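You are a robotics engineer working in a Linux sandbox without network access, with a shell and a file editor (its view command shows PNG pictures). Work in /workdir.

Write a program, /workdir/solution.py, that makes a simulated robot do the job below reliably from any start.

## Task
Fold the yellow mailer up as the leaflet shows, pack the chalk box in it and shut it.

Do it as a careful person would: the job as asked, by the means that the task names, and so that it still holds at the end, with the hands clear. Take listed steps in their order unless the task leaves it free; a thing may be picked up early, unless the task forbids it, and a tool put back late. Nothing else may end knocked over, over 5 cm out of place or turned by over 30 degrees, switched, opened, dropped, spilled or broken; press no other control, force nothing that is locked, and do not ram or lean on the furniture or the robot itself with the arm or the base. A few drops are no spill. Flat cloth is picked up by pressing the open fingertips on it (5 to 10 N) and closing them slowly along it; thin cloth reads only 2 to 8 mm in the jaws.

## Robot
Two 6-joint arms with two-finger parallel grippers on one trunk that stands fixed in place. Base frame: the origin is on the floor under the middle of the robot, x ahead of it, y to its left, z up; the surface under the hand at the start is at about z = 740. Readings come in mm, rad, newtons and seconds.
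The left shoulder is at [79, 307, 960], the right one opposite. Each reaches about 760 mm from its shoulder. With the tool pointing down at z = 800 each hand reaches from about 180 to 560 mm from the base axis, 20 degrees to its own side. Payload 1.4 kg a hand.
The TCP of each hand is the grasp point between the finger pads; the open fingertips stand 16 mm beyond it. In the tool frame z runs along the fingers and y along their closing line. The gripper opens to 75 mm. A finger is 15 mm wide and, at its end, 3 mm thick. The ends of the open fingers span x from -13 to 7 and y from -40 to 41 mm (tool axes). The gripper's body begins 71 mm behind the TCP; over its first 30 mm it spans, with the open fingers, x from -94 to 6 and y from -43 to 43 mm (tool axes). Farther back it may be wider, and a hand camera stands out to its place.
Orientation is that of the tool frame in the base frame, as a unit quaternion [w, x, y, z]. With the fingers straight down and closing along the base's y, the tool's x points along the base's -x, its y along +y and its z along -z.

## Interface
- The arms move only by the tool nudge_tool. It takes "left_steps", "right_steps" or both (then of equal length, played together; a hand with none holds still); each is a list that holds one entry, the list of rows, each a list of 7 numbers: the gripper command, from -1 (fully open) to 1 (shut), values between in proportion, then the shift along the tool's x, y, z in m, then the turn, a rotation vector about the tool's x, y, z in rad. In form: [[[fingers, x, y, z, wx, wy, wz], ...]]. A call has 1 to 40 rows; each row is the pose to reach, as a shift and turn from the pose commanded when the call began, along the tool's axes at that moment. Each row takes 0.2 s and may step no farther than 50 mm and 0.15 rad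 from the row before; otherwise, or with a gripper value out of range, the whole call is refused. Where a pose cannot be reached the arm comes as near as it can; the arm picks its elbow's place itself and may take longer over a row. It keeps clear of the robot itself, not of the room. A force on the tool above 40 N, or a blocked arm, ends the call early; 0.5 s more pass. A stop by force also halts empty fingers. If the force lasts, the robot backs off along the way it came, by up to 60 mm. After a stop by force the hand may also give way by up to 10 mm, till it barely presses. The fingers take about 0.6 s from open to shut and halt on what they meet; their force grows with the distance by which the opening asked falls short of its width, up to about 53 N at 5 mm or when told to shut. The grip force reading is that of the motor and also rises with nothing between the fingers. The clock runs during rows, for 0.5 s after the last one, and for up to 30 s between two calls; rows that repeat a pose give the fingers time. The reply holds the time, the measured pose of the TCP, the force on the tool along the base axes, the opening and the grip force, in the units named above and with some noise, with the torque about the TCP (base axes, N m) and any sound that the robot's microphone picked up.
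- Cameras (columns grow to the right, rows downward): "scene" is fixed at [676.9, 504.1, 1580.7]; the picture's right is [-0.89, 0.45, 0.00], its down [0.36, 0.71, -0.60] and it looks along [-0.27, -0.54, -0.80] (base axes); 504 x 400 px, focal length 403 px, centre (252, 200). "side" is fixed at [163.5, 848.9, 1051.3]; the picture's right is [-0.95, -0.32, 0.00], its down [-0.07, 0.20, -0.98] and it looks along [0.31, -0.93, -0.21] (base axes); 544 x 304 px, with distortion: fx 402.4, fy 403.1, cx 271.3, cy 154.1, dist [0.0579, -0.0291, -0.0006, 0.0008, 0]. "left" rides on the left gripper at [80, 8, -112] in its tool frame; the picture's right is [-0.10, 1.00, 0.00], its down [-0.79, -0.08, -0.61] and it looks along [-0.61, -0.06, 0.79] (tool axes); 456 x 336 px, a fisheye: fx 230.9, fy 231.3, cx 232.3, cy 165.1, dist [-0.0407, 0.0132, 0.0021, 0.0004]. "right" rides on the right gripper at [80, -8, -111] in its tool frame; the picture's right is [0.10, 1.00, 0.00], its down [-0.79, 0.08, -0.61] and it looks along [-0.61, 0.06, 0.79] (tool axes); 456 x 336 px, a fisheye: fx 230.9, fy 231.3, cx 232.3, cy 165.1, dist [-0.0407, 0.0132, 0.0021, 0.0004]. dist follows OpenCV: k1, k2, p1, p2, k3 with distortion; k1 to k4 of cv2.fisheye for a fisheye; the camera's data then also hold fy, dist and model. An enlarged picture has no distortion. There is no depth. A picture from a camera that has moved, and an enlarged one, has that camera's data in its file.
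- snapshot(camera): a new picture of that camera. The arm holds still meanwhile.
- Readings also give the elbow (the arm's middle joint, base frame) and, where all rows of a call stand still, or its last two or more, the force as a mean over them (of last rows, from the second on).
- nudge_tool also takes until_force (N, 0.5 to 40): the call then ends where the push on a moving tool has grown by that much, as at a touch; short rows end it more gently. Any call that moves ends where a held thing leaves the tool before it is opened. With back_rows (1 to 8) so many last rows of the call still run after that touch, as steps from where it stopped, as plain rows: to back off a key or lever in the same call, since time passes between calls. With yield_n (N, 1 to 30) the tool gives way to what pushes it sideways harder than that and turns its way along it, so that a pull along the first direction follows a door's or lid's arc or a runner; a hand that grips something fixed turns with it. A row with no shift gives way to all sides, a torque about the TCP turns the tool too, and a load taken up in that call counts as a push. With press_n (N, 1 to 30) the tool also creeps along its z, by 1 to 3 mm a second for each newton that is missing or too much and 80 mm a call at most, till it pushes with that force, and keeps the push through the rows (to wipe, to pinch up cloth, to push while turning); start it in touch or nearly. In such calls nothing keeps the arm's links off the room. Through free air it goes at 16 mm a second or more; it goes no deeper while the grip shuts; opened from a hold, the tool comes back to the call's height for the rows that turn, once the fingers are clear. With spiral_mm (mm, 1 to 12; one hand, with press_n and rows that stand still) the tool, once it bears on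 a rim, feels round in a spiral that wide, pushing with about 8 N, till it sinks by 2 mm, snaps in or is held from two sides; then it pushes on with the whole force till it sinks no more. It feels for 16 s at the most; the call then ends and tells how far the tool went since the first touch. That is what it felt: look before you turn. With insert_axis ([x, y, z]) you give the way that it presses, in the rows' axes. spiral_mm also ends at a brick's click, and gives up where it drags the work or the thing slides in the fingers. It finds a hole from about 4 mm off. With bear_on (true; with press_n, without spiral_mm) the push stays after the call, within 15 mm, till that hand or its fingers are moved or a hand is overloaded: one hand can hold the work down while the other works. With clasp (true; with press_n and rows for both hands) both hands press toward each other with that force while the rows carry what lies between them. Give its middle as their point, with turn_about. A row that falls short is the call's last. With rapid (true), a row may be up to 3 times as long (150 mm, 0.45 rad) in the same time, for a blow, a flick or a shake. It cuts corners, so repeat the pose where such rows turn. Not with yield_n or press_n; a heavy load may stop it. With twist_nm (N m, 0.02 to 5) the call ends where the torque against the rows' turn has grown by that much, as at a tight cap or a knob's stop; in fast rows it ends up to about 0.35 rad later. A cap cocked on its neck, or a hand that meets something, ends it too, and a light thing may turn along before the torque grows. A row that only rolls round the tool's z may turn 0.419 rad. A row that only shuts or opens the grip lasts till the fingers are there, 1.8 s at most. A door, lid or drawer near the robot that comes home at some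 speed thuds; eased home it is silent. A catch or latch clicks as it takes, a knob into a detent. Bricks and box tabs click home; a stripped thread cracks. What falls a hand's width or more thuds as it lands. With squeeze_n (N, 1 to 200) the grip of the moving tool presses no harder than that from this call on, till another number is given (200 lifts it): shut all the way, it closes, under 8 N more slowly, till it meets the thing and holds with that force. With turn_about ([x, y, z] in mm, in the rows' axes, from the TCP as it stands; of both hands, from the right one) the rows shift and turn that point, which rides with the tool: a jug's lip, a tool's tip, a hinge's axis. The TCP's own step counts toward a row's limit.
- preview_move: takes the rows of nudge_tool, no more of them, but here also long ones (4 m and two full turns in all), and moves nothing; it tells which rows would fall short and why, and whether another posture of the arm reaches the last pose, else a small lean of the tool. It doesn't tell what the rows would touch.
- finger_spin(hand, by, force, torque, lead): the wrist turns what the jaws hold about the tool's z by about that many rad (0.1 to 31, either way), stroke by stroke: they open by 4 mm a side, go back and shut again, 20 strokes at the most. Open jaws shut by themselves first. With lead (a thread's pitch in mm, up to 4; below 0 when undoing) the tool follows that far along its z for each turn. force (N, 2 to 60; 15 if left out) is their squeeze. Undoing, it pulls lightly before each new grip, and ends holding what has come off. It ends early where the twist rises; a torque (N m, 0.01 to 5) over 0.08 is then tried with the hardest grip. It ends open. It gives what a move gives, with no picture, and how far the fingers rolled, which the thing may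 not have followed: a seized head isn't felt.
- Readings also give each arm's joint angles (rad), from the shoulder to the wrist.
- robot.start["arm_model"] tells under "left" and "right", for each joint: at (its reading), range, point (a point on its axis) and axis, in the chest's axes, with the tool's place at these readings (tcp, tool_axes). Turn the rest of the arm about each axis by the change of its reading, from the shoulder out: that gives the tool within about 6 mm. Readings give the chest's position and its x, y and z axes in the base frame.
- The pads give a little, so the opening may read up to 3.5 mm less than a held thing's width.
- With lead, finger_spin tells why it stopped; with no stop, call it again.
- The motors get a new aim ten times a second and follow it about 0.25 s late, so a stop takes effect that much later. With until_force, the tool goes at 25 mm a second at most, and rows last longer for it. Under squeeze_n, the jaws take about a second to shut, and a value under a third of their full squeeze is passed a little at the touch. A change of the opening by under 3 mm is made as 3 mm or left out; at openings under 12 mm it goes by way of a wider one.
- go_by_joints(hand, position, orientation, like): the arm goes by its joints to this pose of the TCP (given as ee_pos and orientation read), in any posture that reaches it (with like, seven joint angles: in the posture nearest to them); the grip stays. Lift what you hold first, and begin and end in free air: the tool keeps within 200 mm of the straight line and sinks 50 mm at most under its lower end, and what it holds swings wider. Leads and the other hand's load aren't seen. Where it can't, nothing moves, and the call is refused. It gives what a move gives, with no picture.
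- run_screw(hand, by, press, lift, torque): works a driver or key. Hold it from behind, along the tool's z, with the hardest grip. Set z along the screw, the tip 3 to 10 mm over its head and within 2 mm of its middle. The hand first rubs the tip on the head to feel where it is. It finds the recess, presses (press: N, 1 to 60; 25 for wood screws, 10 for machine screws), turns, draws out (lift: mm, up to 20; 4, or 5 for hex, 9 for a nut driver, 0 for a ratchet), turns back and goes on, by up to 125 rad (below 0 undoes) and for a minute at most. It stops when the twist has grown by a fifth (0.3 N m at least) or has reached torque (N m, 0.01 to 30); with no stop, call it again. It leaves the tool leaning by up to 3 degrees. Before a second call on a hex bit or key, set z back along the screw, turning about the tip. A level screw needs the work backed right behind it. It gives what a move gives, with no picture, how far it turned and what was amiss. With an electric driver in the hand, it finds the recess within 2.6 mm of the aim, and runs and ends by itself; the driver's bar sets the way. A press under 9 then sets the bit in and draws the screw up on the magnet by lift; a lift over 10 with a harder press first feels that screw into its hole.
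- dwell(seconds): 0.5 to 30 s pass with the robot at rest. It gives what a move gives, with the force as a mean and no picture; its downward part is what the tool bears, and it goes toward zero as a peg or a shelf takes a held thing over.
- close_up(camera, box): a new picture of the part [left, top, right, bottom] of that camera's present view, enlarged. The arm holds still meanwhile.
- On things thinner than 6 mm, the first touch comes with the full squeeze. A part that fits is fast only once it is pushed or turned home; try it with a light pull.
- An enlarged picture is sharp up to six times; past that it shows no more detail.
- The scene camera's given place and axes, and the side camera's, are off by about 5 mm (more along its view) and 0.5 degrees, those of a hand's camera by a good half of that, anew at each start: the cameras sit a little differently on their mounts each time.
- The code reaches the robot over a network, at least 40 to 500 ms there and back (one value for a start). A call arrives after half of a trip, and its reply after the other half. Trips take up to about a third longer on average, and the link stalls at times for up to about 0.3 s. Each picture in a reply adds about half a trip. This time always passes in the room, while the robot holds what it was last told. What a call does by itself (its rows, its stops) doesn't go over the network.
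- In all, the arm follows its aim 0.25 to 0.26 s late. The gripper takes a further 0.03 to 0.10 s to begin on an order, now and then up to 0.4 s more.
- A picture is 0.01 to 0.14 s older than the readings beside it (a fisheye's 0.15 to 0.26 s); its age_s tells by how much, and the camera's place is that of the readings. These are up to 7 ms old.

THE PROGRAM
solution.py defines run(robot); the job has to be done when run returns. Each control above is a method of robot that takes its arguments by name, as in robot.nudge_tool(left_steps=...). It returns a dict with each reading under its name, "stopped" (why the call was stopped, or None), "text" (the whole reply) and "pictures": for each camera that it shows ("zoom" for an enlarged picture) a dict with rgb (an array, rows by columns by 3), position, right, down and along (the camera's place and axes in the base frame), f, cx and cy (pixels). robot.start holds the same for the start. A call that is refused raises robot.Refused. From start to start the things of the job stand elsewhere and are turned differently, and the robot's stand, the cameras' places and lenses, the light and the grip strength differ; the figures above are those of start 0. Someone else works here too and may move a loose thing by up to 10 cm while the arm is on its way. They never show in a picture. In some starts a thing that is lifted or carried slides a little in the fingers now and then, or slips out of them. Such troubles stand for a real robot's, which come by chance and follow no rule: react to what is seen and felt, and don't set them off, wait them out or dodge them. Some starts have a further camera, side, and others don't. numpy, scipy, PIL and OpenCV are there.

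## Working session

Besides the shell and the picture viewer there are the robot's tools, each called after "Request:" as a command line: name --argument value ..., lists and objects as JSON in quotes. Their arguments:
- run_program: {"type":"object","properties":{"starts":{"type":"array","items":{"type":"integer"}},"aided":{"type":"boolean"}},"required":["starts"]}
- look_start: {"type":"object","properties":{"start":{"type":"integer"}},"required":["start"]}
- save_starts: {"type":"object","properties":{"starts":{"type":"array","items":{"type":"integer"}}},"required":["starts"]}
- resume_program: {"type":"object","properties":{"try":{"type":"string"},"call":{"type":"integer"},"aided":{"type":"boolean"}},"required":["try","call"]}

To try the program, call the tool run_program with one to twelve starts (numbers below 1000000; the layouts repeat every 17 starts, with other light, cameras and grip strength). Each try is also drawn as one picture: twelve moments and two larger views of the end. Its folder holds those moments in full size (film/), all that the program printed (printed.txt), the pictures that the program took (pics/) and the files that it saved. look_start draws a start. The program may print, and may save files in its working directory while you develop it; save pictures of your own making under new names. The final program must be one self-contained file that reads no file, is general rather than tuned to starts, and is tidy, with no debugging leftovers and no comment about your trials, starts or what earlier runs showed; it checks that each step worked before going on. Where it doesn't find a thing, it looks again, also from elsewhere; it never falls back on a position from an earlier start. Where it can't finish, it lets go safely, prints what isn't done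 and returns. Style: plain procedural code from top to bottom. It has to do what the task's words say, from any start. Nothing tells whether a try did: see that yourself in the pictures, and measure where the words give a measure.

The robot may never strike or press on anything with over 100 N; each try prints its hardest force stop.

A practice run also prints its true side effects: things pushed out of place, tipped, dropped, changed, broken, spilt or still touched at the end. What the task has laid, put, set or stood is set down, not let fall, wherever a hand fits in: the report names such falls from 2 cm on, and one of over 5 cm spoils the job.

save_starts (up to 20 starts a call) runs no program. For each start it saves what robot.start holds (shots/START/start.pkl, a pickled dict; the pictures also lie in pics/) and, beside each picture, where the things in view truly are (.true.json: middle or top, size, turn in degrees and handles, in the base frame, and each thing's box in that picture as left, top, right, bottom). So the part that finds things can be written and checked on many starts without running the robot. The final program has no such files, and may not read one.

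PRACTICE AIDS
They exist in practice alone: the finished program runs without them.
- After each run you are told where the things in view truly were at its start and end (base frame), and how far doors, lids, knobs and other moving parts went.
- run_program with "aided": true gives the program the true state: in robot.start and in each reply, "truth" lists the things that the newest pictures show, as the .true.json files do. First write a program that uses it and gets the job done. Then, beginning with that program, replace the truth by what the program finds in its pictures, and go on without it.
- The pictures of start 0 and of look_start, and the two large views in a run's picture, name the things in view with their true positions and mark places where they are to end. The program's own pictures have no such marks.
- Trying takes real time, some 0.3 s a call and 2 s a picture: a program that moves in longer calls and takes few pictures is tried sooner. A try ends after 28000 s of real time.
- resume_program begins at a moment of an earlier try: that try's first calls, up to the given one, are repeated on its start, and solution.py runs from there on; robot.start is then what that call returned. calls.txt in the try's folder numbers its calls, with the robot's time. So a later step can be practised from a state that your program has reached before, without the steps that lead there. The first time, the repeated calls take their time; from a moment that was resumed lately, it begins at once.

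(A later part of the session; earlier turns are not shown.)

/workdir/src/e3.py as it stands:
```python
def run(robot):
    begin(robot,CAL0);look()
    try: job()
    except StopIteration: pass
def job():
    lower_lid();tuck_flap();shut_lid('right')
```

```bash
cd /workdir; wc -l src/*.py; cat mk.sh
```

```text
   99 src/arm0.py
  175 src/arm1.py
   96 src/base0.py
   41 src/coll.py
   25 src/e1.py
   27 src/e2.py
    6 src/e3.py
   47 src/model0.py
   24 src/old_pinch.py
   51 src/st1.py
   43 src/st2.py
   29 src/st3.py
   25 src/st4.py
   85 src/st5.py
  773 total
cd /workdir; rm -rf locks; mkdir locks; cat src/base0.py src/model0.py src/arm1.py src/st*.py > lib.py; cat lib.py src/e3.py > solution.py; cat src/coll.py >> lib.py; python3 -c "import ast;ast.parse(open('solution.py').read())"; date
```

```bash
cd /workdir; cat src/base0.py src/model0.py src/arm1.py
```

```text
import numpy as np, cv2, pickle, time, re
from scipy.spatial.transform import Rotation as Rot
from scipy.optimize import least_squares
np.set_printoptions(precision=1,suppress=True,linewidth=200)
TABLE=740.
HANDS=('left','right')
DOWN=np.diag([-1.,1,-1])
def unit(v):
    v=np.asarray(v,float);return v/np.linalg.norm(v)
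def rotv(w): return cv2.Rodrigues(np.asarray(w,float))[0]
def rot(axis,deg): return rotv(unit(axis)*np.radians(deg))
def Rx(d): return rot([1,0,0],d)
def Ry(d): return rot([0,1,0],d)
def Rz(d): return rot([0,0,1],d)
def logR(R): return Rot.from_matrix(R).as_rotvec()
def pose(p=(0,0,0),R=np.eye(3)):
    T=np.eye(4);T[:3,:3]=R;T[:3,3]=p;return T
def inv(T): return pose(-T[:3,:3].T@T[:3,3],T[:3,:3].T)
def tf(T,P): return np.asarray(P,float)@T[:3,:3].T+T[:3,3]
def about(point,R): return pose(np.asarray(point,float)-R@point,R)
def q2R(q): return Rot.from_quat([q[1],q[2],q[3],q[0]]).as_matrix()
def read_pose(r,h): return pose(r[h+'_ee_pos'],q2R(r[h+'_orientation']))
def fk(model,q,frames=False):
    T=np.eye(4);ax=[];pt=[]
    for i in (0,1,3,4,5,6):
        a=unit(model['axis'][i]);p=np.array(model['point'][i])+[0,0,960]
        ax.append(T[:3,:3]@a);pt.append(tf(T,p))
        T=T@about(p,rotv(a*(q[i]-model['at'][i])))
    U,_,Vt=np.linalg.svd(np.array(model['tool_axes']).T)
    T=T@pose(np.array(model['tcp'])+[0,0,960],U@Vt)
    return (T,np.array(ax),np.array(pt)) if frames else T
JI=[0,1,3,4,5,6]
def jac(model,q):
    T,ax,pt=fk(model,q,True)
    return T,np.vstack([np.cross(ax,T[:3,3]-pt).T,ax.T])
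def ik(model,T,q0,iters=40):
    q=np.array(q0,float);rg=np.array(model['range']);W=np.array([1,1,1,200,200,200.])
    for _ in range(iters):
        F,J=jac(model,q)
        e=np.r_[T[:3,3]-F[:3,3],logR(T[:3,:3]@F[:3,:3].T)]*W
        if np.linalg.norm(e)<.05: break
        J=J*W[:,None];d=np.linalg.solve(J.T@J+25*np.eye(6),J.T@e)
        q[JI]+=d*min(1,.4/np.abs(d).max());q=np.clip(q,rg[:,0],rg[:,1])
    return q,np.linalg.norm(e)
def cam_pose(c):
    U,_,Vt=np.linalg.svd(np.array([c['right'],c['down'],c['along']]).T)
    return pose(c['position'],U@Vt)
def project(c,X):
    x,y,z=X[...,0],X[...,1],X[...,2]
    f=c['f'];fy=c.get('fy',f);m=c.get('model')
    if m=='fisheye':
        r=np.hypot(x,y)+1e-9;th=np.arctan2(r,z);k=c['dist'];t2=th*th
        td=th*(1+t2*(k[0]+t2*(k[1]+t2*(k[2]+t2*k[3]))))
        a,b,ok=td*x/r,td*y/r,th<1.05
    else:
        ok=z>1;z=np.maximum(z,1);a=x/z;b=y/z
        if m=='radial':
            k=c['dist'];r2=a*a+b*b;g=1+k[0]*r2+k[1]*r2**2+k[4]*r2**3;ok=ok&(r2<1)
            a,b=a*g+2*k[2]*a*b+k[3]*(r2+2*a*a),b*g+k[2]*(r2+2*b*b)+2*k[3]*a*b
    uv=np.stack([c['cx']+f*a-.5,c['cy']+fy*b-.5],-1);h,w=c['rgb'].shape[:2]
    return uv,ok&(uv[...,0]>1)&(uv[...,0]<w-2)&(uv[...,1]>1)&(uv[...,1]<h-2)
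def truth_mailer(things):
    LOC={'back wall':([82,0],[56,0]),'front wall':([-81.7,0],[-56,0]),'lid':([162.8,0],[107.9,0]),'tuck flap':([240.8,0],[217.8,0])}
    for n,s in (('left',1),('right',-1)):
        LOC.update({n+' back ear':([80.4,117.7*s],[82.5,93.35*s]),n+' front ear':([-80.4,117.8*s],[-82.5,93.35*s]),n+' inner wall':([0,178.1*s],[0,152.6*s]),n+' outer wall':([0,121.9*s],[0,95.7*s]),n+' wall top':([0,150.3*s],[0,147.8*s]),n+' lid wing':([164.9,106.8*s],[162,87.5*s])})
    T={t['name']:t for t in things};m=T['yellow mailer'];A=[[0,0]];B=[m['centre'][:2]]
    flat=all(abs(t.get('now',0))<2 for n,t in T.items() if n.startswith('yellow'))
    for n,(c,p) in LOC.items():
        t=T.get('yellow mailer '+n)
        if t and flat: A+=[c,p];B+=[t['centre'][:2],t['pivot'][:2]]
        elif t and ('outer' in n or n in('back wall','front wall')): A+=[p];B+=[t['pivot'][:2]]
    A=np.array(A,float);B=np.array(B,float)
    if len(A)<3: return pose([*m['centre'][:2],TABLE],Rz(m['yaw']+90))
    a=A-A.mean(0);b=B-B.mean(0);th=np.degrees(np.arctan2((a[:,0]*b[:,1]-a[:,1]*b[:,0]).sum(),(a*b).sum()))
    R=Rz(th);return pose([*(B.mean(0)-R[:2,:2]@A.mean(0)),TABLE],R)
def swing(axis,a,b):
    a=a-axis*(a@axis);b=b-axis*(b@axis)
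    return np.arctan2(axis@np.cross(a,b),a@b)
def ik(model,T,q0=None):
    if 'home' not in model:
        T0,ax,pt=fk(model,model['at'],True);model['home']=(inv(T0),ax,pt,pt[5]+ax[5]*((pt[4]-pt[5])@ax[5]))
    I0,ax,pt,W0=model['home'];n=ax[1];G=T@I0
    t1=swing(ax[0],np.cross(n,[0,0,1]),tf(G,W0)-pt[0])
    G=about(pt[0],rotv(-t1*ax[0]))@G;z=G[:3,:3]@ax[5]
    level=np.cross(n,ax[4]);level*=np.sign(level@ax[5])
    t5=swing(ax[4],ax[5],n*(z@n)+level*np.sqrt(max(0,1-(z@n)**2)))
    pitch=swing(n,level,z)
    t6=logR((rotv(n*pitch)@rotv(ax[4]*t5)).T@G[:3,:3])@ax[5]
    flat=lambda v:v-n*(v@n)
    reach=flat(tf(G,W0)-rotv(n*pitch)@(W0-pt[3])-pt[1]);a=flat(pt[2]-pt[1]);b=flat(pt[3]-pt[2])
    c=(reach@reach-a@a-b@b)/(2*np.linalg.norm(a)*np.linalg.norm(b));bend=swing(n,a,b)
    t3=np.sign(bend)*np.arccos(np.clip(c,-1,1))-bend
    t2=swing(n,a+rotv(n*t3)@b,reach)
    q=np.array(model['at'],float);q[JI]+=[t1,t2,t3,pitch-t2-t3,t5,t6];q[6]=(q[6]+np.pi)%(2*np.pi)-np.pi
    rg=np.array(model['range'])[JI];spare=np.minimum(q[JI]-rg[:,0],rg[:,1]-q[JI]).min()
    return q,(-1-abs(c) if abs(c)>1 else spare)
CARD=1.6
def mirror(P,su=1,sv=1): return [(u*su,v*sv) for u,v in P]
def both(half): return half+mirror(half,1,-1)[::-1]
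def build_panels():
    P={}
    def add(name,parent,point,axis,outline): P[name]=dict(parent=parent,point=np.array([*point,CARD/2]),axis=np.array([*axis,0.]),outline=np.array(outline,float))
    add('floor',None,(0,0),(1,0),both([(-56,95.6),(56,95.6)]))
    notch=[(-107.2,10.5),(-101.8,9.1),(-98,5.2),(-96.7,0)]
    add('front','floor',(-56,0),(0,1),both([(-56,93.1),(-107.2,93.1)]+notch))
    add('back','floor',(56,0),(0,-1),both([(56,93.1),(107.9,93.1)]))
    add('lid','back',(107.9,0),(0,-1),both([(107.9,87.2),(217.6,87.2)]))
    add('flap','lid',(217.6,0),(0,-1),both([(217.6,82.6),(241,82.6),(249.6,80.9),(256.9,76),(261.8,68.7),(263.5,60)]))
    ear=[(57.8,93.3),(58.5,140.6),(62.2,143.8),(90.2,143.8),(104.3,118.8),(106.2,93.3)]
    for n,s in (('left',1),('right',-1)):
        add(n+' front ear','front',(0,93.3*s),(s,0),mirror(ear,-1,s))
        add(n+' back ear','back',(0,93.3*s),(s,0),mirror(ear,1,s))
        add(n+' outer','floor',(0,95.6*s),(s,0),mirror([(-56,95.6),(-56,147.2),(56,147.2),(56,95.6)],1,s))
        add(n+' top',n+' outer',(0,147.7*s),(s,0),mirror([(-53.3,147.2),(-53.2,152.6),(53.2,152.6),(53.3,147.2)],1,s))
        add(n+' inner',n+' top',(0,152.6*s),(s,0),mirror([(-53.2,152.6),(-50.6,201.2),(-39.5,201.2),(-38,202.8),(-21.5,202.8),(-20,201.2),(20,201.2),(21.5,202.8),(38,202.8),(39.5,201.2),(50.6,201.2),(53.2,152.6)],1,s))
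        add(n+' wing','lid',(0,87.4*s),(s,0),mirror([(110,87.2),(112,96),(117.3,104.7),(124,111.3),(132,117.5),(156,130.1),(196.6,130.1),(212,87.2)],1,s))
    return P
PANELS=build_panels()
def panel_frames(M,ang):
    F={}
    for n,p in PANELS.items():
        F[n]=M if p['parent'] is None else F[p['parent']]@about(p['point'],rotv(p['axis']*np.radians(ang.get(n,0))))
    return F
def outline_samples(P,step=4.):
    area=np.sum(P[:,0]*np.roll(P[:,1],-1)-P[:,1]*np.roll(P[:,0],-1));pts=[];tan=[]
    for a,b in zip(P,np.roll(P,-1,0)):
        L=np.linalg.norm(b-a)
        if L<1e-6: continue
        n=max(1,int(round(L/step)))
        for k in range(n): pts.append(a+(b-a)*(k+.5)/n);tan.append((b-a)/L*np.sign(area))
    return np.array(pts),np.array(tan)
for p in PANELS.values():
    p['pts'],t=outline_samples(p['outline']);p['tan']=t;p['out']=np.c_[t[:,1],-t[:,0]]
def lift(P,z): return np.c_[P,np.full(len(P),z)]
def yellowness(rgb):
    f=rgb.astype('f4');return (f[...,0]+f[...,1])/2-f[...,2]
def sample(img,uv): return cv2.remap(img,uv[...,0].astype('f4'),uv[...,1].astype('f4'),cv2.INTER_LINEAR,borderMode=cv2.BORDER_REPLICATE)
def draw_model(c,C,M,ang,scale=2):
    im=cv2.resize(c['rgb'],None,fx=scale,fy=scale,interpolation=cv2.INTER_CUBIC);F=panel_frames(M,ang)
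    for n,p in PANELS.items():
        uv,ok=project(c,tf(inv(C)@F[n],lift(p['pts'],CARD)))
        for x,y in uv[ok]: cv2.circle(im,(int((x+.5)*scale),int((y+.5)*scale)),1,(255,0,0),-1)
    return im
def grav(model,q):
    T,ax,pt=fk(model,q,True)
    coms=[(pt[1]+pt[2])/2,(pt[2]+pt[3])/2,(pt[3]+pt[4])/2,(pt[4]+pt[5])/2,tf(T,[-40,0,-85])];m=[1.47,.98,.47,.4,.65]
    tau=np.zeros(6)
    for k,(c,mm) in enumerate(zip(coms,m)):
        d=c-pt[:k+2];tau[:k+2]+=-9.81*mm/1000*(ax[:k+2,0]*d[:,1]-ax[:k+2,1]*d[:,0])
    return tau
S={}
def arm_error(h,q,x=None):
    x=S['cal'][h] if x is None else x;model=S['model'][h]
    q2=np.array(q,float);q2[JI]+=np.radians(x[:6]+x[12:18]*grav(model,q))
    B=about([60,300 if h=='left' else -300,920],rotv(np.radians(x[21:24])))@pose(x[18:21])
    return B@fk(model,q2)@inv(fk(model,q))
def hand(h):
    r=S['r'];q=np.array(r[h+'_joint angles']);F,J=jac(S['model'][h],q)
    torque=J[:3].T@r[h+'_ft_force']/1000+J[3:].T@r[h+'_torque'];bent=q.copy()
    bent[JI]+=FLEX*(torque-np.clip(torque,-FRICTION,FRICTION))
    return arm_error(h,q)@fk(S['model'][h],bent)@inv(F)@read_pose(r,h)
FRICTION=np.array([.5,.7,.7,.35,.12,.1])
def to_read(h,T):
    Tr=T
    for _ in range(2):
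        q,e=ik(S['model'][h],Tr);Tr=inv(arm_error(h,q))@T
    return Tr,e
def mix(A,B,t):
    return pose(A[:3,3]+t*(B[:3,3]-A[:3,3]),A[:3,:3]@rotv(t*logR(A[:3,:3].T@B[:3,:3])))
def gap(A,B): return np.linalg.norm(A[:3,3]-B[:3,3]),np.linalg.norm(logR(A[:3,:3].T@B[:3,:3]))
def log(*a): print(*a,file=S['log'],flush=True)
def keep(r):
    for k in r:
        if not k.startswith(('left','right','chest','clock','text','stopped','truth','pictures','taken')): log('KEY',k,r[k])
    if 'truth' in r: S['true'].update(angles(r['truth']));S['things']=r['truth']
    if 'clock' in r: S['hist'][r['clock']]=pickle.dumps({k:S[k] for k in ('cmd','grip','M','ang','true','r0')});pickle.dump(S['hist'],open('hist.pkl','wb'))
def move(step=30,turn=.13,hold=1,grip=None,**kw):
    W={};G={};grip=grip or {}
    for h in HANDS:
        if h not in kw and h not in grip: continue
        P=kw.pop(h,None);g=grip.get(h,S['grip'][h]);worst=1;W[h]=[S['cmd'][h]]
        if P is None: W[h].append(S['cmd'][h])
        else:
            for T in ([P] if isinstance(P,np.ndarray) else P):
                Tr,e=to_read(h,T);W[h].append(Tr);worst=min(worst,e)
        if worst<0: log('UNREACH',h,round(worst,2));need(worst>-.2,'reach')
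        G[h]=[S['grip'][h],*g] if np.ndim(g) else [g]*len(W[h])
    m=max(len(w) for w in W.values());rows={h:[] for h in W}
    for h in W: G[h]+=[G[h][-1]]*(m-len(G[h]));W[h]+=[W[h][-1]]*(m-len(W[h]))
    for i in range(1,m):
        n=int(max(max(gap(W[h][i-1],W[h][i])[0]/step,gap(W[h][i-1],W[h][i])[1]/turn) for h in W))+1
        for h in W: rows[h]+=[(mix(W[h][i-1],W[h][i],k/n),G[h][i-1]+(G[h][i]-G[h][i-1])*k/n) for k in range(1,n+1)]
    for h in W: rows[h]+=[rows[h][-1]]*hold
    return play(rows,**kw)
def between(A,B,step=30,turn=.13):
    n=int(max(gap(A,B)[0]/step,gap(A,B)[1]/turn))+1
    return [mix(A,B,k/n) for k in range(1,n+1)]
def play(rows,carrying=False,**kw):
    heard=''
    while any(rows.values()):
        args={}
        for h in rows:
            I=inv(S['cmd'][h]);args[h+'_steps']=[[[float(v) for v in (np.clip(1-g/37.5,-1,1),*((I@T)[:3,3]/1000),*logR((I@T)[:3,:3]))] for T,g in rows[h][:40]]]
        r=S['r']=S['robot'].nudge_tool(**args,**kw);heard+=str(r.get('heard',''));done=min(40,len(rows[h]))
        if r['stopped']:
            log('STOP',r['stopped'][:100]);row=re.search(r'row (\d+)',r['stopped']);done=int(row[1]) if row else done
        for h in rows: S['cmd'][h],S['grip'][h]=rows[h][done-1]
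        rows={h:rows[h][done:] for h in rows};wanted=dict(S['cmd'])
        for h in HANDS:
            if r['stopped'] or any(k.startswith(h+' hand') for k in r): S['cmd'][h]=read_pose(r,h)
            if any(k.startswith(h+' hand') for k in r): log('NOTE',h,[r[k][-80:] for k in r if k.startswith(h+' hand')])
        S['r0']={k:v for k,v in r.items() if k not in('pictures','text')};keep(r)
        if r['stopped']:
            need('40 N' not in r['stopped'],'force')
            if carrying or 'left the' not in r['stopped']: break
            n=max(len(between(S['cmd'][h],wanted[h])) for h in HANDS);left=max(len(v) for v in rows.values())
            rows={h:[(mix(S['cmd'][h],wanted[h],k/n),S['grip'][h]) for k in range(1,n+1)]+rows.get(h,[(wanted[h],S['grip'][h])]*left) for h in HANDS}
    r['heard']=heard;return r
def need(ok,what):
    if not ok: log('FAILED',what);raise StopIteration
def wait(s):
    r=S['r']=S['robot'].dwell(seconds=float(s))
    if r['stopped']: log('STOP',r['stopped']);S['cmd']={h:read_pose(r,h) for h in HANDS}
    S['r0']={k:v for k,v in r.items() if k not in('pictures','text')};keep(r)
TIP=np.array([0,0,16.])
def tool(M,p,yaw=0,tilt=0,toward=0,point=TIP):
    a=np.radians(toward);R=rot([-np.sin(a),np.cos(a),0],tilt)@Rz(yaw)@DOWN
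    return M@pose(np.asarray(p,float)-R@point,R)
def finger(y): return np.array([0,y,16.])
def angles(things):
    return {t['name'][14:]:t['now'] for t in things if 'now' in t and t['name'].startswith('yellow')}
def rep(tag,*hs,M=None,only=None):
    r=S['r'];M=S['M'] if M is None else M;o=[f"{r['clock']} {tag}"]
    for h in hs:
        H=inv(M)@hand(h);o.append(f"{h[0].upper()}{tf(H,TIP)} p{np.degrees(np.arctan2(-H[0,2],-H[2,2])):.0f} F{wrench(h,M)[0].round().astype(int)} my{wrench(h,M)[1][1]:.1f} op{r[h+'_opening']:.1f} g{r[h+'_grip_force']:.0f}")
    t={k:v for k,v in S['true'].items() if abs(v-S['shown'].get(k,0))>1};S['shown'].update(t)
    o.append(' '.join(f"{''.join(w[0] for w in k.split()) if k!='tuck flap' else 'flap'}={v:.0f}" for k,v in sorted(t.items())))
    if any(t['name']=='yellow mailer' for t in S['things']):
        m=[t for t in S['things'] if t['name']=='yellow mailer'][0];D=inv(S['M'])@truth_mailer(S['things']);a=np.degrees(np.arctan2(D[1,0],D[0,0]))
        if np.hypot(*D[:2,3])>2 or abs(a)>1 or m['tilt']>1: o.append(f"M{D[:2,3]} {a:.0f} t{m['tilt']}")
    log(' | '.join(o))
def zoom(p,rad,cam='scene'):
    c=S['st']['pictures'][cam];X=tf(inv(cam_pose(c))@S['M'],np.array(p,float));uv,_=project(c,X);r=rad*c['f']/X[2];h,w=c['rgb'].shape[:2];a=w/h
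    keep(S['robot'].close_up(camera=cam,box=[int(max(0,uv[0]-r*a)),int(max(0,uv[1]-r)),int(min(w,uv[0]+r*a)),int(min(h,uv[1]+r))]))
def snap(cam): keep(S['robot'].snapshot(camera=cam))
def look():
    snap('scene')
    if any(t['name']=='yellow mailer' for t in S['things']): S['M']=truth_mailer(S['things'])
    S['ang']=dict(S['true']);return S['M']
def begin(robot,cal):
    r=st=robot.start
    if st['clock']>0: st=pickle.load(open('/workdir/shots/0/start.pkl','rb'))
    S.update(robot=robot,st=st,r=r,model=st['arm_model'],cal=cal,log=open('log.txt','w'),hist={},true={},shown={},things=r.get('truth',[]),r0=None)
    if r['clock']>0:
        import glob
        for f in sorted(glob.glob('/workdir/runs/*/hist.pkl'))[::-1]:
            H=pickle.load(open(f,'rb'));k=sorted((t for t in H if abs(t-r['clock'])<.25),key=lambda t:abs(t-r['clock']))
            if k: S.update(pickle.loads(H[k[0]]));S['r']=S['r0'];S['shown']=dict(S['true']);log('resumed',f);break
        else: raise RuntimeError('no history')
    else: S.update(cmd={h:read_pose(r,h) for h in HANDS},grip={h:75. for h in HANDS},M=truth_mailer(r['truth']),ang={})
def settle(h,T,pt=TIP,w=(1,1,1),tol=.8,n=2):
    off=np.zeros(3)
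    for _ in range(n):
        e=(tf(T,pt)-tf(hand(h),pt))*w
        if np.linalg.norm(e)<tol: break
        off+=e;move(**{h:pose(off)@T})
    return pose(off)
def cosd(a): return np.cos(np.radians(a))
def sind(a): return np.sin(np.radians(a))
def steps(a,b,d): return np.linspace(a,b,max(1,int(np.ceil(abs(b-a)/d)))+1)[1:]
HOME={'left':pose([300,330,980],DOWN),'right':pose([300,-330,980],DOWN)}
def rise(h,z=130,**kw):
    T=hand(h);move(**{h:pose([0,0,max(0,TABLE+z-tf(T,TIP)[2])])@T},hold=0,**kw)
def park(h): move(**{h:HOME[h]},step=45,hold=0)
CAL0={h:np.array(v) for h,v in {'left': [0.4553, -0.5772, -0.0988, -0.9299, 2.0517, 0.9173, 1.6521, 1.0008, -3.8629, -0.0924, 0.0155, -0.0708, -0.0, 0.0527, 0.0465, 0.5047, 0.6136, 0.2594, -3.7614, -3.6121, -1.0643, 0.1837, -0.558, -0.0126], 'right': [0.2749, -0.2823, -0.156, 1.6544, 0.2893, -1.7881, -1.3439, -0.2029, -0.7591, 0.0277, 0.0646, 0.0813, -0.0, 0.0439, 0.1165, 0.4939, 1.1606, 0.1124, 8.6986, 3.3726, -6.7242, -0.1862, -1.0245, 0.0077]}.items()}
STIFF=np.array([80,80,80,10,10,10.])
FLEX=np.radians([0,.05,.09,.5,.8,0])
def loaded(h,T,force,at,moment=(0,0,0)):
    """The pose to command so that the hand, standing at T, bears on its surroundings with this force (at a point) and moment."""
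    model=S['model'][h];q,_=ik(model,to_read(h,T)[0]);F,J=jac(model,q);force=np.asarray(force,float)
    torque=J[:3].T@force/1000+J[3:].T@(np.cross(at-T[:3,3],force)/1000+moment)
    q[JI]+=torque*(1/STIFF+FLEX)
    return fk(model,q)@inv(F)@T
def wrench(h,M):
    r=S['r'];f=np.array(r[h+'_ft_force']);t=np.array(r[h+'_torque'])
    return f@M[:3,:3],t@M[:3,:3]
SIDE={'left':1,'right':-1}
OTHER={'left':'right','right':'left'}
def aim(h,M,p,yaw=0,out=0,near=0,point=TIP):
    """Tool pose for one side of the mailer, written for the left side and mirrored for the right."""
    R=Rx(-out)@Ry(-near)@Rz(yaw)@DOWN;flip=np.diag([1,SIDE[h],1,1.])
    return M@flip@pose(np.asarray(p,float)-R@point,R)@flip
def shoulder(h): return np.array([79,307*SIDE[h],960.])
def aloft(h,T,z):
    """A pose over T's fingertips at this height, upright or leaning toward the shoulder as far as the wrist needs."""
    p=tf(T,TIP);p[2]=TABLE+z;axis=np.cross(T[:3,2],[0,0,-1])
    upright=rotv(axis/max(np.linalg.norm(axis),1e-9)*np.arccos(np.clip(-T[2,2],-1,1)))@T[:3,:3]
    for lean in range(0,60,8):
        R=rot(np.cross([0,0,1],shoulder(h)-p),lean)@upright;A=pose(p-R@TIP,R)
        if ik(S['model'][h],A)[1]>.15: break
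    return A
def travel(h,T,z,**kw):
    A,B=aloft(h,hand(h),z),aloft(h,T,z)
    move(**{h:[A,aloft(h,mix(A,B,.5),z),B,T]},step=45,turn=.145,**kw)
def trace(h,path,forces=None,grips=None,fix=None,limit=22,tag=None,E=None):
    """Follow the poses one by one, making up after each for how far the soft arm fell short."""
    fix=np.zeros(6) if fix is None else fix.copy()
    for k,T in enumerate(path):
        tip=tf(T,TIP);L=T if forces is None else loaded(h,T,forces[k],tip)
        move(**{h:pose(fix[:3])@about(tf(L,TIP),rotv(fix[3:]))@L},grip=None if grips is None else {h:[grips[k]]},step=9,turn=.12,hold=0)
        H=hand(h);e=np.r_[tip-tf(H,TIP),logR(T[:3,:3]@H[:3,:3].T)];fix+=.7*e
        fix[:3]*=min(1,limit/np.linalg.norm(fix[:3]));fix[3:]*=min(1,limit/200/np.linalg.norm(fix[3:]))
        if tag: snap('scene');R=(S['M'] if E is None else E)[:3,:3];rep(f'{tag} e{e[:3]@R} fix{(fix[:3]@R).round()}',h,M=E)
    return fix
def resync(h):
    r=S['r'];T=S['cmd'][h];q=Rot.from_matrix(T[:3,:3]).as_quat()[[3,0,1,2]]
    r=S['r']=S['robot'].go_by_joints(hand=h,position=T[:3,3].tolist(),orientation=q.tolist(),like=list(r[h+'_joint angles']))
    log('sync',h,r['clock'],read_pose(r,h)[:3,3]-T[:3,3],r['text'][:0]);S['r0']={k:v for k,v in r.items() if k not in('pictures','text')};keep(r)
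```

```bash
cd /workdir; cat src/st5.py; cat src/e3.py
```

```text
def say(t,*hs): snap('scene');rep(t,*(hs or HANDS))
def chalk():
    t=[t for t in S['things'] if t['name']=='chalk box'][0];return flat(*t['centre'][:2],(t['yaw']+180)%180)
def pack_chalk(h='right'):
    C=chalk();M=S['M'];G=lambda F,z:tool(F,[0,0,z],0,15,180);B=M@pose([3,0,CARD],Rz(90));P=lambda z:G(B@pose([0,0,z])@about([0,26,0],Rx(-9)),7)
    B=B@pose([0,0,0]);P=lambda z:G(B@pose([0,max(0,z-50)*.3,z])@about([0,26,0],Rx(-9)),7)
    move(**{h:[G(C,130),G(C,45)]},grip={h:75},squeeze_n=200);o=settle(h,G(C,45),n=1);move(**{h:o@G(C,7)},step=12)
    move(grip={h:0},squeeze_n=20);rep('grip',h)
    move(**{h:[G(C,90),pose(M[:3,:3]@[0,-210,0])@P(85),P(85),P(62)]},carrying=True);o=settle(h,P(62),n=1)
    move(**{h:[o@P(50),o@P(-1)]},step=12);say('set',h);move(grip={h:60},squeeze_n=200,hold=2);move(**{h:[o@P(50),P(130)]},hold=0)
def frames(**ang): return panel_frames(S['M'],{'back':S['ang']['back wall'],'lid':S['ang']['lid'],**ang})
def mirrored(h,F,T): flip=np.diag([1,SIDE[h],1,1.]);return F@flip@T@flip
def wing_grip(h,a,back=0,lean=68):
    R=np.array([[-sind(lean),cosd(lean),0],[0,0,-1],[-cosd(lean),-sind(lean),0]]).T
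    return mirrored(h,frames(**{h+' wing':a})[h+' wing'],pose([170,110,.8],R)@pose([0,0,-16-back]))
def crease_wings(goal=116):
    move(**{h:[aloft(h,wing_grip(h,0,90),200),wing_grip(h,0,60),wing_grip(h,0)] for h in HANDS},grip={h:40 for h in HANDS},squeeze_n=200)
    move(grip={h:0 for h in HANDS},hold=2);say('pinch');now={h:0 for h in HANDS}
    for goals,pause in (((goal,20),4),((50,20),0),((50,goal),4),((62,62),0)):
        T=steps(0,1,8/max(abs(g-now[h]) for h,g in zip(HANDS,goals)))
        move(**{h:[wing_grip(h,now[h]+t*(g-now[h])) for t in T] for h,g in zip(HANDS,goals)},step=10,turn=.149,hold=0);now=dict(zip(HANDS,goals))
        if pause: say('rolled');wait(pause)
    move(grip={h:30 for h in HANDS},hold=2);move(**{h:wing_grip(h,62,70) for h in HANDS},hold=0);look();rep('wings')
def over_wing(h,w,n,op,lean=76):
    R=np.array([[-sind(lean),cosd(lean),0],[0,0,-1],[-cosd(lean),-sind(lean),0]]).T
    return mirrored(h,frames()['lid'],pose([162,87.4+w,n-op/2],R)@pose([0,0,-16]))
def flatten_wings():
    both=lambda f:{h:f(h) for h in HANDS};M=S['M']
    L=lambda h,w,n,op,N:loaded(h,over_wing(h,w,n,op),M[:3,:3]@[0,-SIDE[h]*N,0],tf(over_wing(h,w,n,op),TIP))
    move(**both(lambda h:[aloft(h,over_wing(h,90,28,44),160),over_wing(h,70,28,44)]),grip=both(lambda h:44),hold=0)
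    move(**both(lambda h:over_wing(h,24,27,44)),step=15);say('near')
    move(**both(lambda h:[L(h,29*cosd(a)+2,29*sind(a),44,N) for a,N in ((75,.5),(90,2),(105,3),(120,3.5),(130,4))]),step=8);say('pushed')
    ops=[32,22,13];move(**both(lambda h:[L(h,w,op-5,op,N) for w,op,N in zip((-26,-29,-30),ops,(3,2,0))]),grip=both(lambda h:ops),step=4);say('closing')
    move(grip=both(lambda h:0),hold=2);say('flat')
    move(**both(lambda h:[over_wing(h,-28,24,34),over_wing(h,-10,36,46),over_wing(h,60,36,46)]),grip=both(lambda h:[34,46]),step=10,hold=0);look();rep('wings')
def flap_grip(h,a,back=0):
    R=np.array([[0,1,0],[0,0,-1],[-1,0,0]]).T@Ry(np.interp(a,[20,80],[-25,-25]))
    return mirrored(h,frames(flap=a,lid=S['ang']['lid']-np.interp(a,[30,80],[0,8]))['flap'],pose([238,0,.8],R)@pose([0,0,-16-back]))
def over_flap(h,s,n,op):
    R=np.array([[0,1,0],[0,0,-1],[-1,0,0]]).T@Ry(-42)
    return mirrored(h,frames()['lid'],pose([217.6+s,0,n-op/2],R)@pose([0,0,-16]))
def crease_flap(h,goal=98):
    a0=S['ang']['tuck flap'];park(OTHER[h])
    move(**{h:[aloft(h,flap_grip(h,a0,50),260),flap_grip(h,a0,45),flap_grip(h,a0)]},grip={h:40},squeeze_n=200);move(grip={h:0},hold=2);say('pinch',h)
    L=lambda a:loaded(h,flap_grip(h,a),[0,0,-min(9,(a-a0)/4)],tf(frames()['flap'],[217.6,0,0]))
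    move(**{h:[L(a) for a in steps(a0,goal,8)]},step=10,turn=.149);say('tilted',h);wait(3)
    move(**{h:[L(a) for a in steps(goal,65,8)]+[flap_grip(h,55)]},step=10,turn=.149,hold=0);move(grip={h:30},hold=2)
    move(**{h:[flap_grip(h,55,50),over_flap(h,65,30,44)]},grip={h:[30,44]},hold=0);look();rep('flap')
def flatten_flap(h):
    park(OTHER[h]);move(**{h:[aloft(h,over_flap(h,65,30,44),230),over_flap(h,65,30,44)]},grip={h:44},hold=0)
    move(**{h:over_flap(h,28,28,44)},step=15);down=np.array([0,0,-1.])
    L=lambda T,N:loaded(h,T,down*N,tf(T,TIP))
    move(**{h:[L(over_flap(h,33*cosd(a)+2,33*sind(a),44),N) for a,N in ((60,1),(75,2),(90,3),(105,4),(120,4.5),(132,5))]},step=8);say('pushed',h)
    ops=[30,20,12];move(**{h:[L(over_flap(h,s,op-5,op),N) for s,op,N in zip((-26,-29,-30),ops,(4,2,0))]},grip={h:ops},step=4);say('closing',h)
    move(grip={h:0},hold=2);say('flat',h);wait(12)
    move(**{h:[over_flap(h,-28,26,34),over_flap(h,-15,54,66),over_flap(h,45,54,66)]},grip={h:[34,66]},step=10,hold=0);look();rep('flap')
def lower_lid(h='right',goal=70):
    park(OTHER[h]);l0=S['ang']['lid'];M=S['M']
    G=lambda l,up=0:aim(h,M,tf(inv(M)@frames(lid=l)['lid'],[217.6,0,-1])+[0,0,up],0,0,64,np.array([5.5,0,-6]))
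    move(**{h:[aloft(h,G(l0,70),230),G(l0,60),G(l0,8)]},grip={h:0})
    move(**{h:[loaded(h,G(l),[0,0,-2],tf(G(l),TIP)) for l in steps(l0,goal,5)]},step=8);say('lowered',h);wait(6)
    move(**{h:[G(l) for l in steps(goal,30,8)]+[G(30,40)]},step=12,hold=0);move(**{h:aloft(h,pose([0,-80,0])@hand(h),190)},hold=0);look();rep('lid')
def tuck_flap(h='right'):
    M=S['M'];o=OTHER[h];f0=S['ang']['tuck flap'];l0=S['ang']['lid'];back=M[:3,0]
    at=lambda p:aim(h,M,p,-90,28,4)
    G=lambda l,f,off=0:at(tf(inv(M)@frames(lid=l,flap=f)['flap'],[246,10,-3-off]))
    def push(l,f):
        F=frames(lid=l,flap=f);normal=F['flap'][:3,2]*.0058*(f-max(f0,.55*(f-11)))/.028
        arm=tf(F['flap'],[246,0,0])-tf(F['lid'],[107.9,0,0]);axis=-M[:3,1];along=F['flap'][:3,0]
        return normal+along*(5*(l-max(l0,.55*(l-11)))-np.cross(arm,normal)@axis)/(np.cross(arm,along)@axis)
    side=pose(M[:3,:3]@[0,130*SIDE[o],0]);fence=lambda u,z=40:aim(o,M,[u,0,z],0,65,-5)
    def lean_on(path,share=1):
        move(**{h:[loaded(h,G(*x),push(*x)*share,tf(G(*x),TIP)) for x in path],o:[loaded(o,fence(65),-back*max(0,push(*x)@back)*share,tf(fence(65),TIP)) for x in path]},step=6)
    move(**{o:[aloft(o,side@fence(60,60),130),side@fence(74,50),fence(74),fence(65.5)],h:[G(l0,f0,60),G(l0,f0,8)]},grip={o:0,h:0});say('ready')
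    for path in ([(l0,f0),(l0+8,f0+8),(52,78)],[(55,92),(57,103),(60,111)],[(63,111),(67,109)],[(71,106),(76,103)]):
        lean_on(path);say(f'tuck {path[-1]}')
    move(**{h:[G(76,95),G(76,88,6),pose([0,0,25])@G(76,88,15)],o:[fence(65),fence(70),fence(76)]},step=6);say('free')
    move(**{o:[side@fence(76,50),aloft(o,side@fence(60,60),130)],h:pose([0,-60,90])@G(76,88,15)},hold=0);look();rep('tucked')
def shut_lid(h):
    park(OTHER[h]);l0=S['ang']['lid'];M=S['M']
    G=lambda l,up=0:aim(h,M,tf(inv(M)@frames(lid=l)['lid'],[200,0,-3])+[0,0,up],-90,20,4)
    move(**{h:[G(l0,60),G(l0,8)]},grip={h:0})
    L=lambda l,N:loaded(h,G(l),[0,0,-N],tf(G(l),TIP))
    move(**{h:[L(l,4) for l in steps(l0,93,5)]},step=6);say('lid 93',h)
    move(**{h:L(93,12)},step=8);say('press',h);wait(10);move(**{h:[G(93),G(93,80)]},step=10);say('off',h);wait(20);say('shut',h)
def run(robot):
    begin(robot,CAL0);look()
    try: job()
    except StopIteration: pass
def job():
    lower_lid();tuck_flap();shut_lid('right')
```

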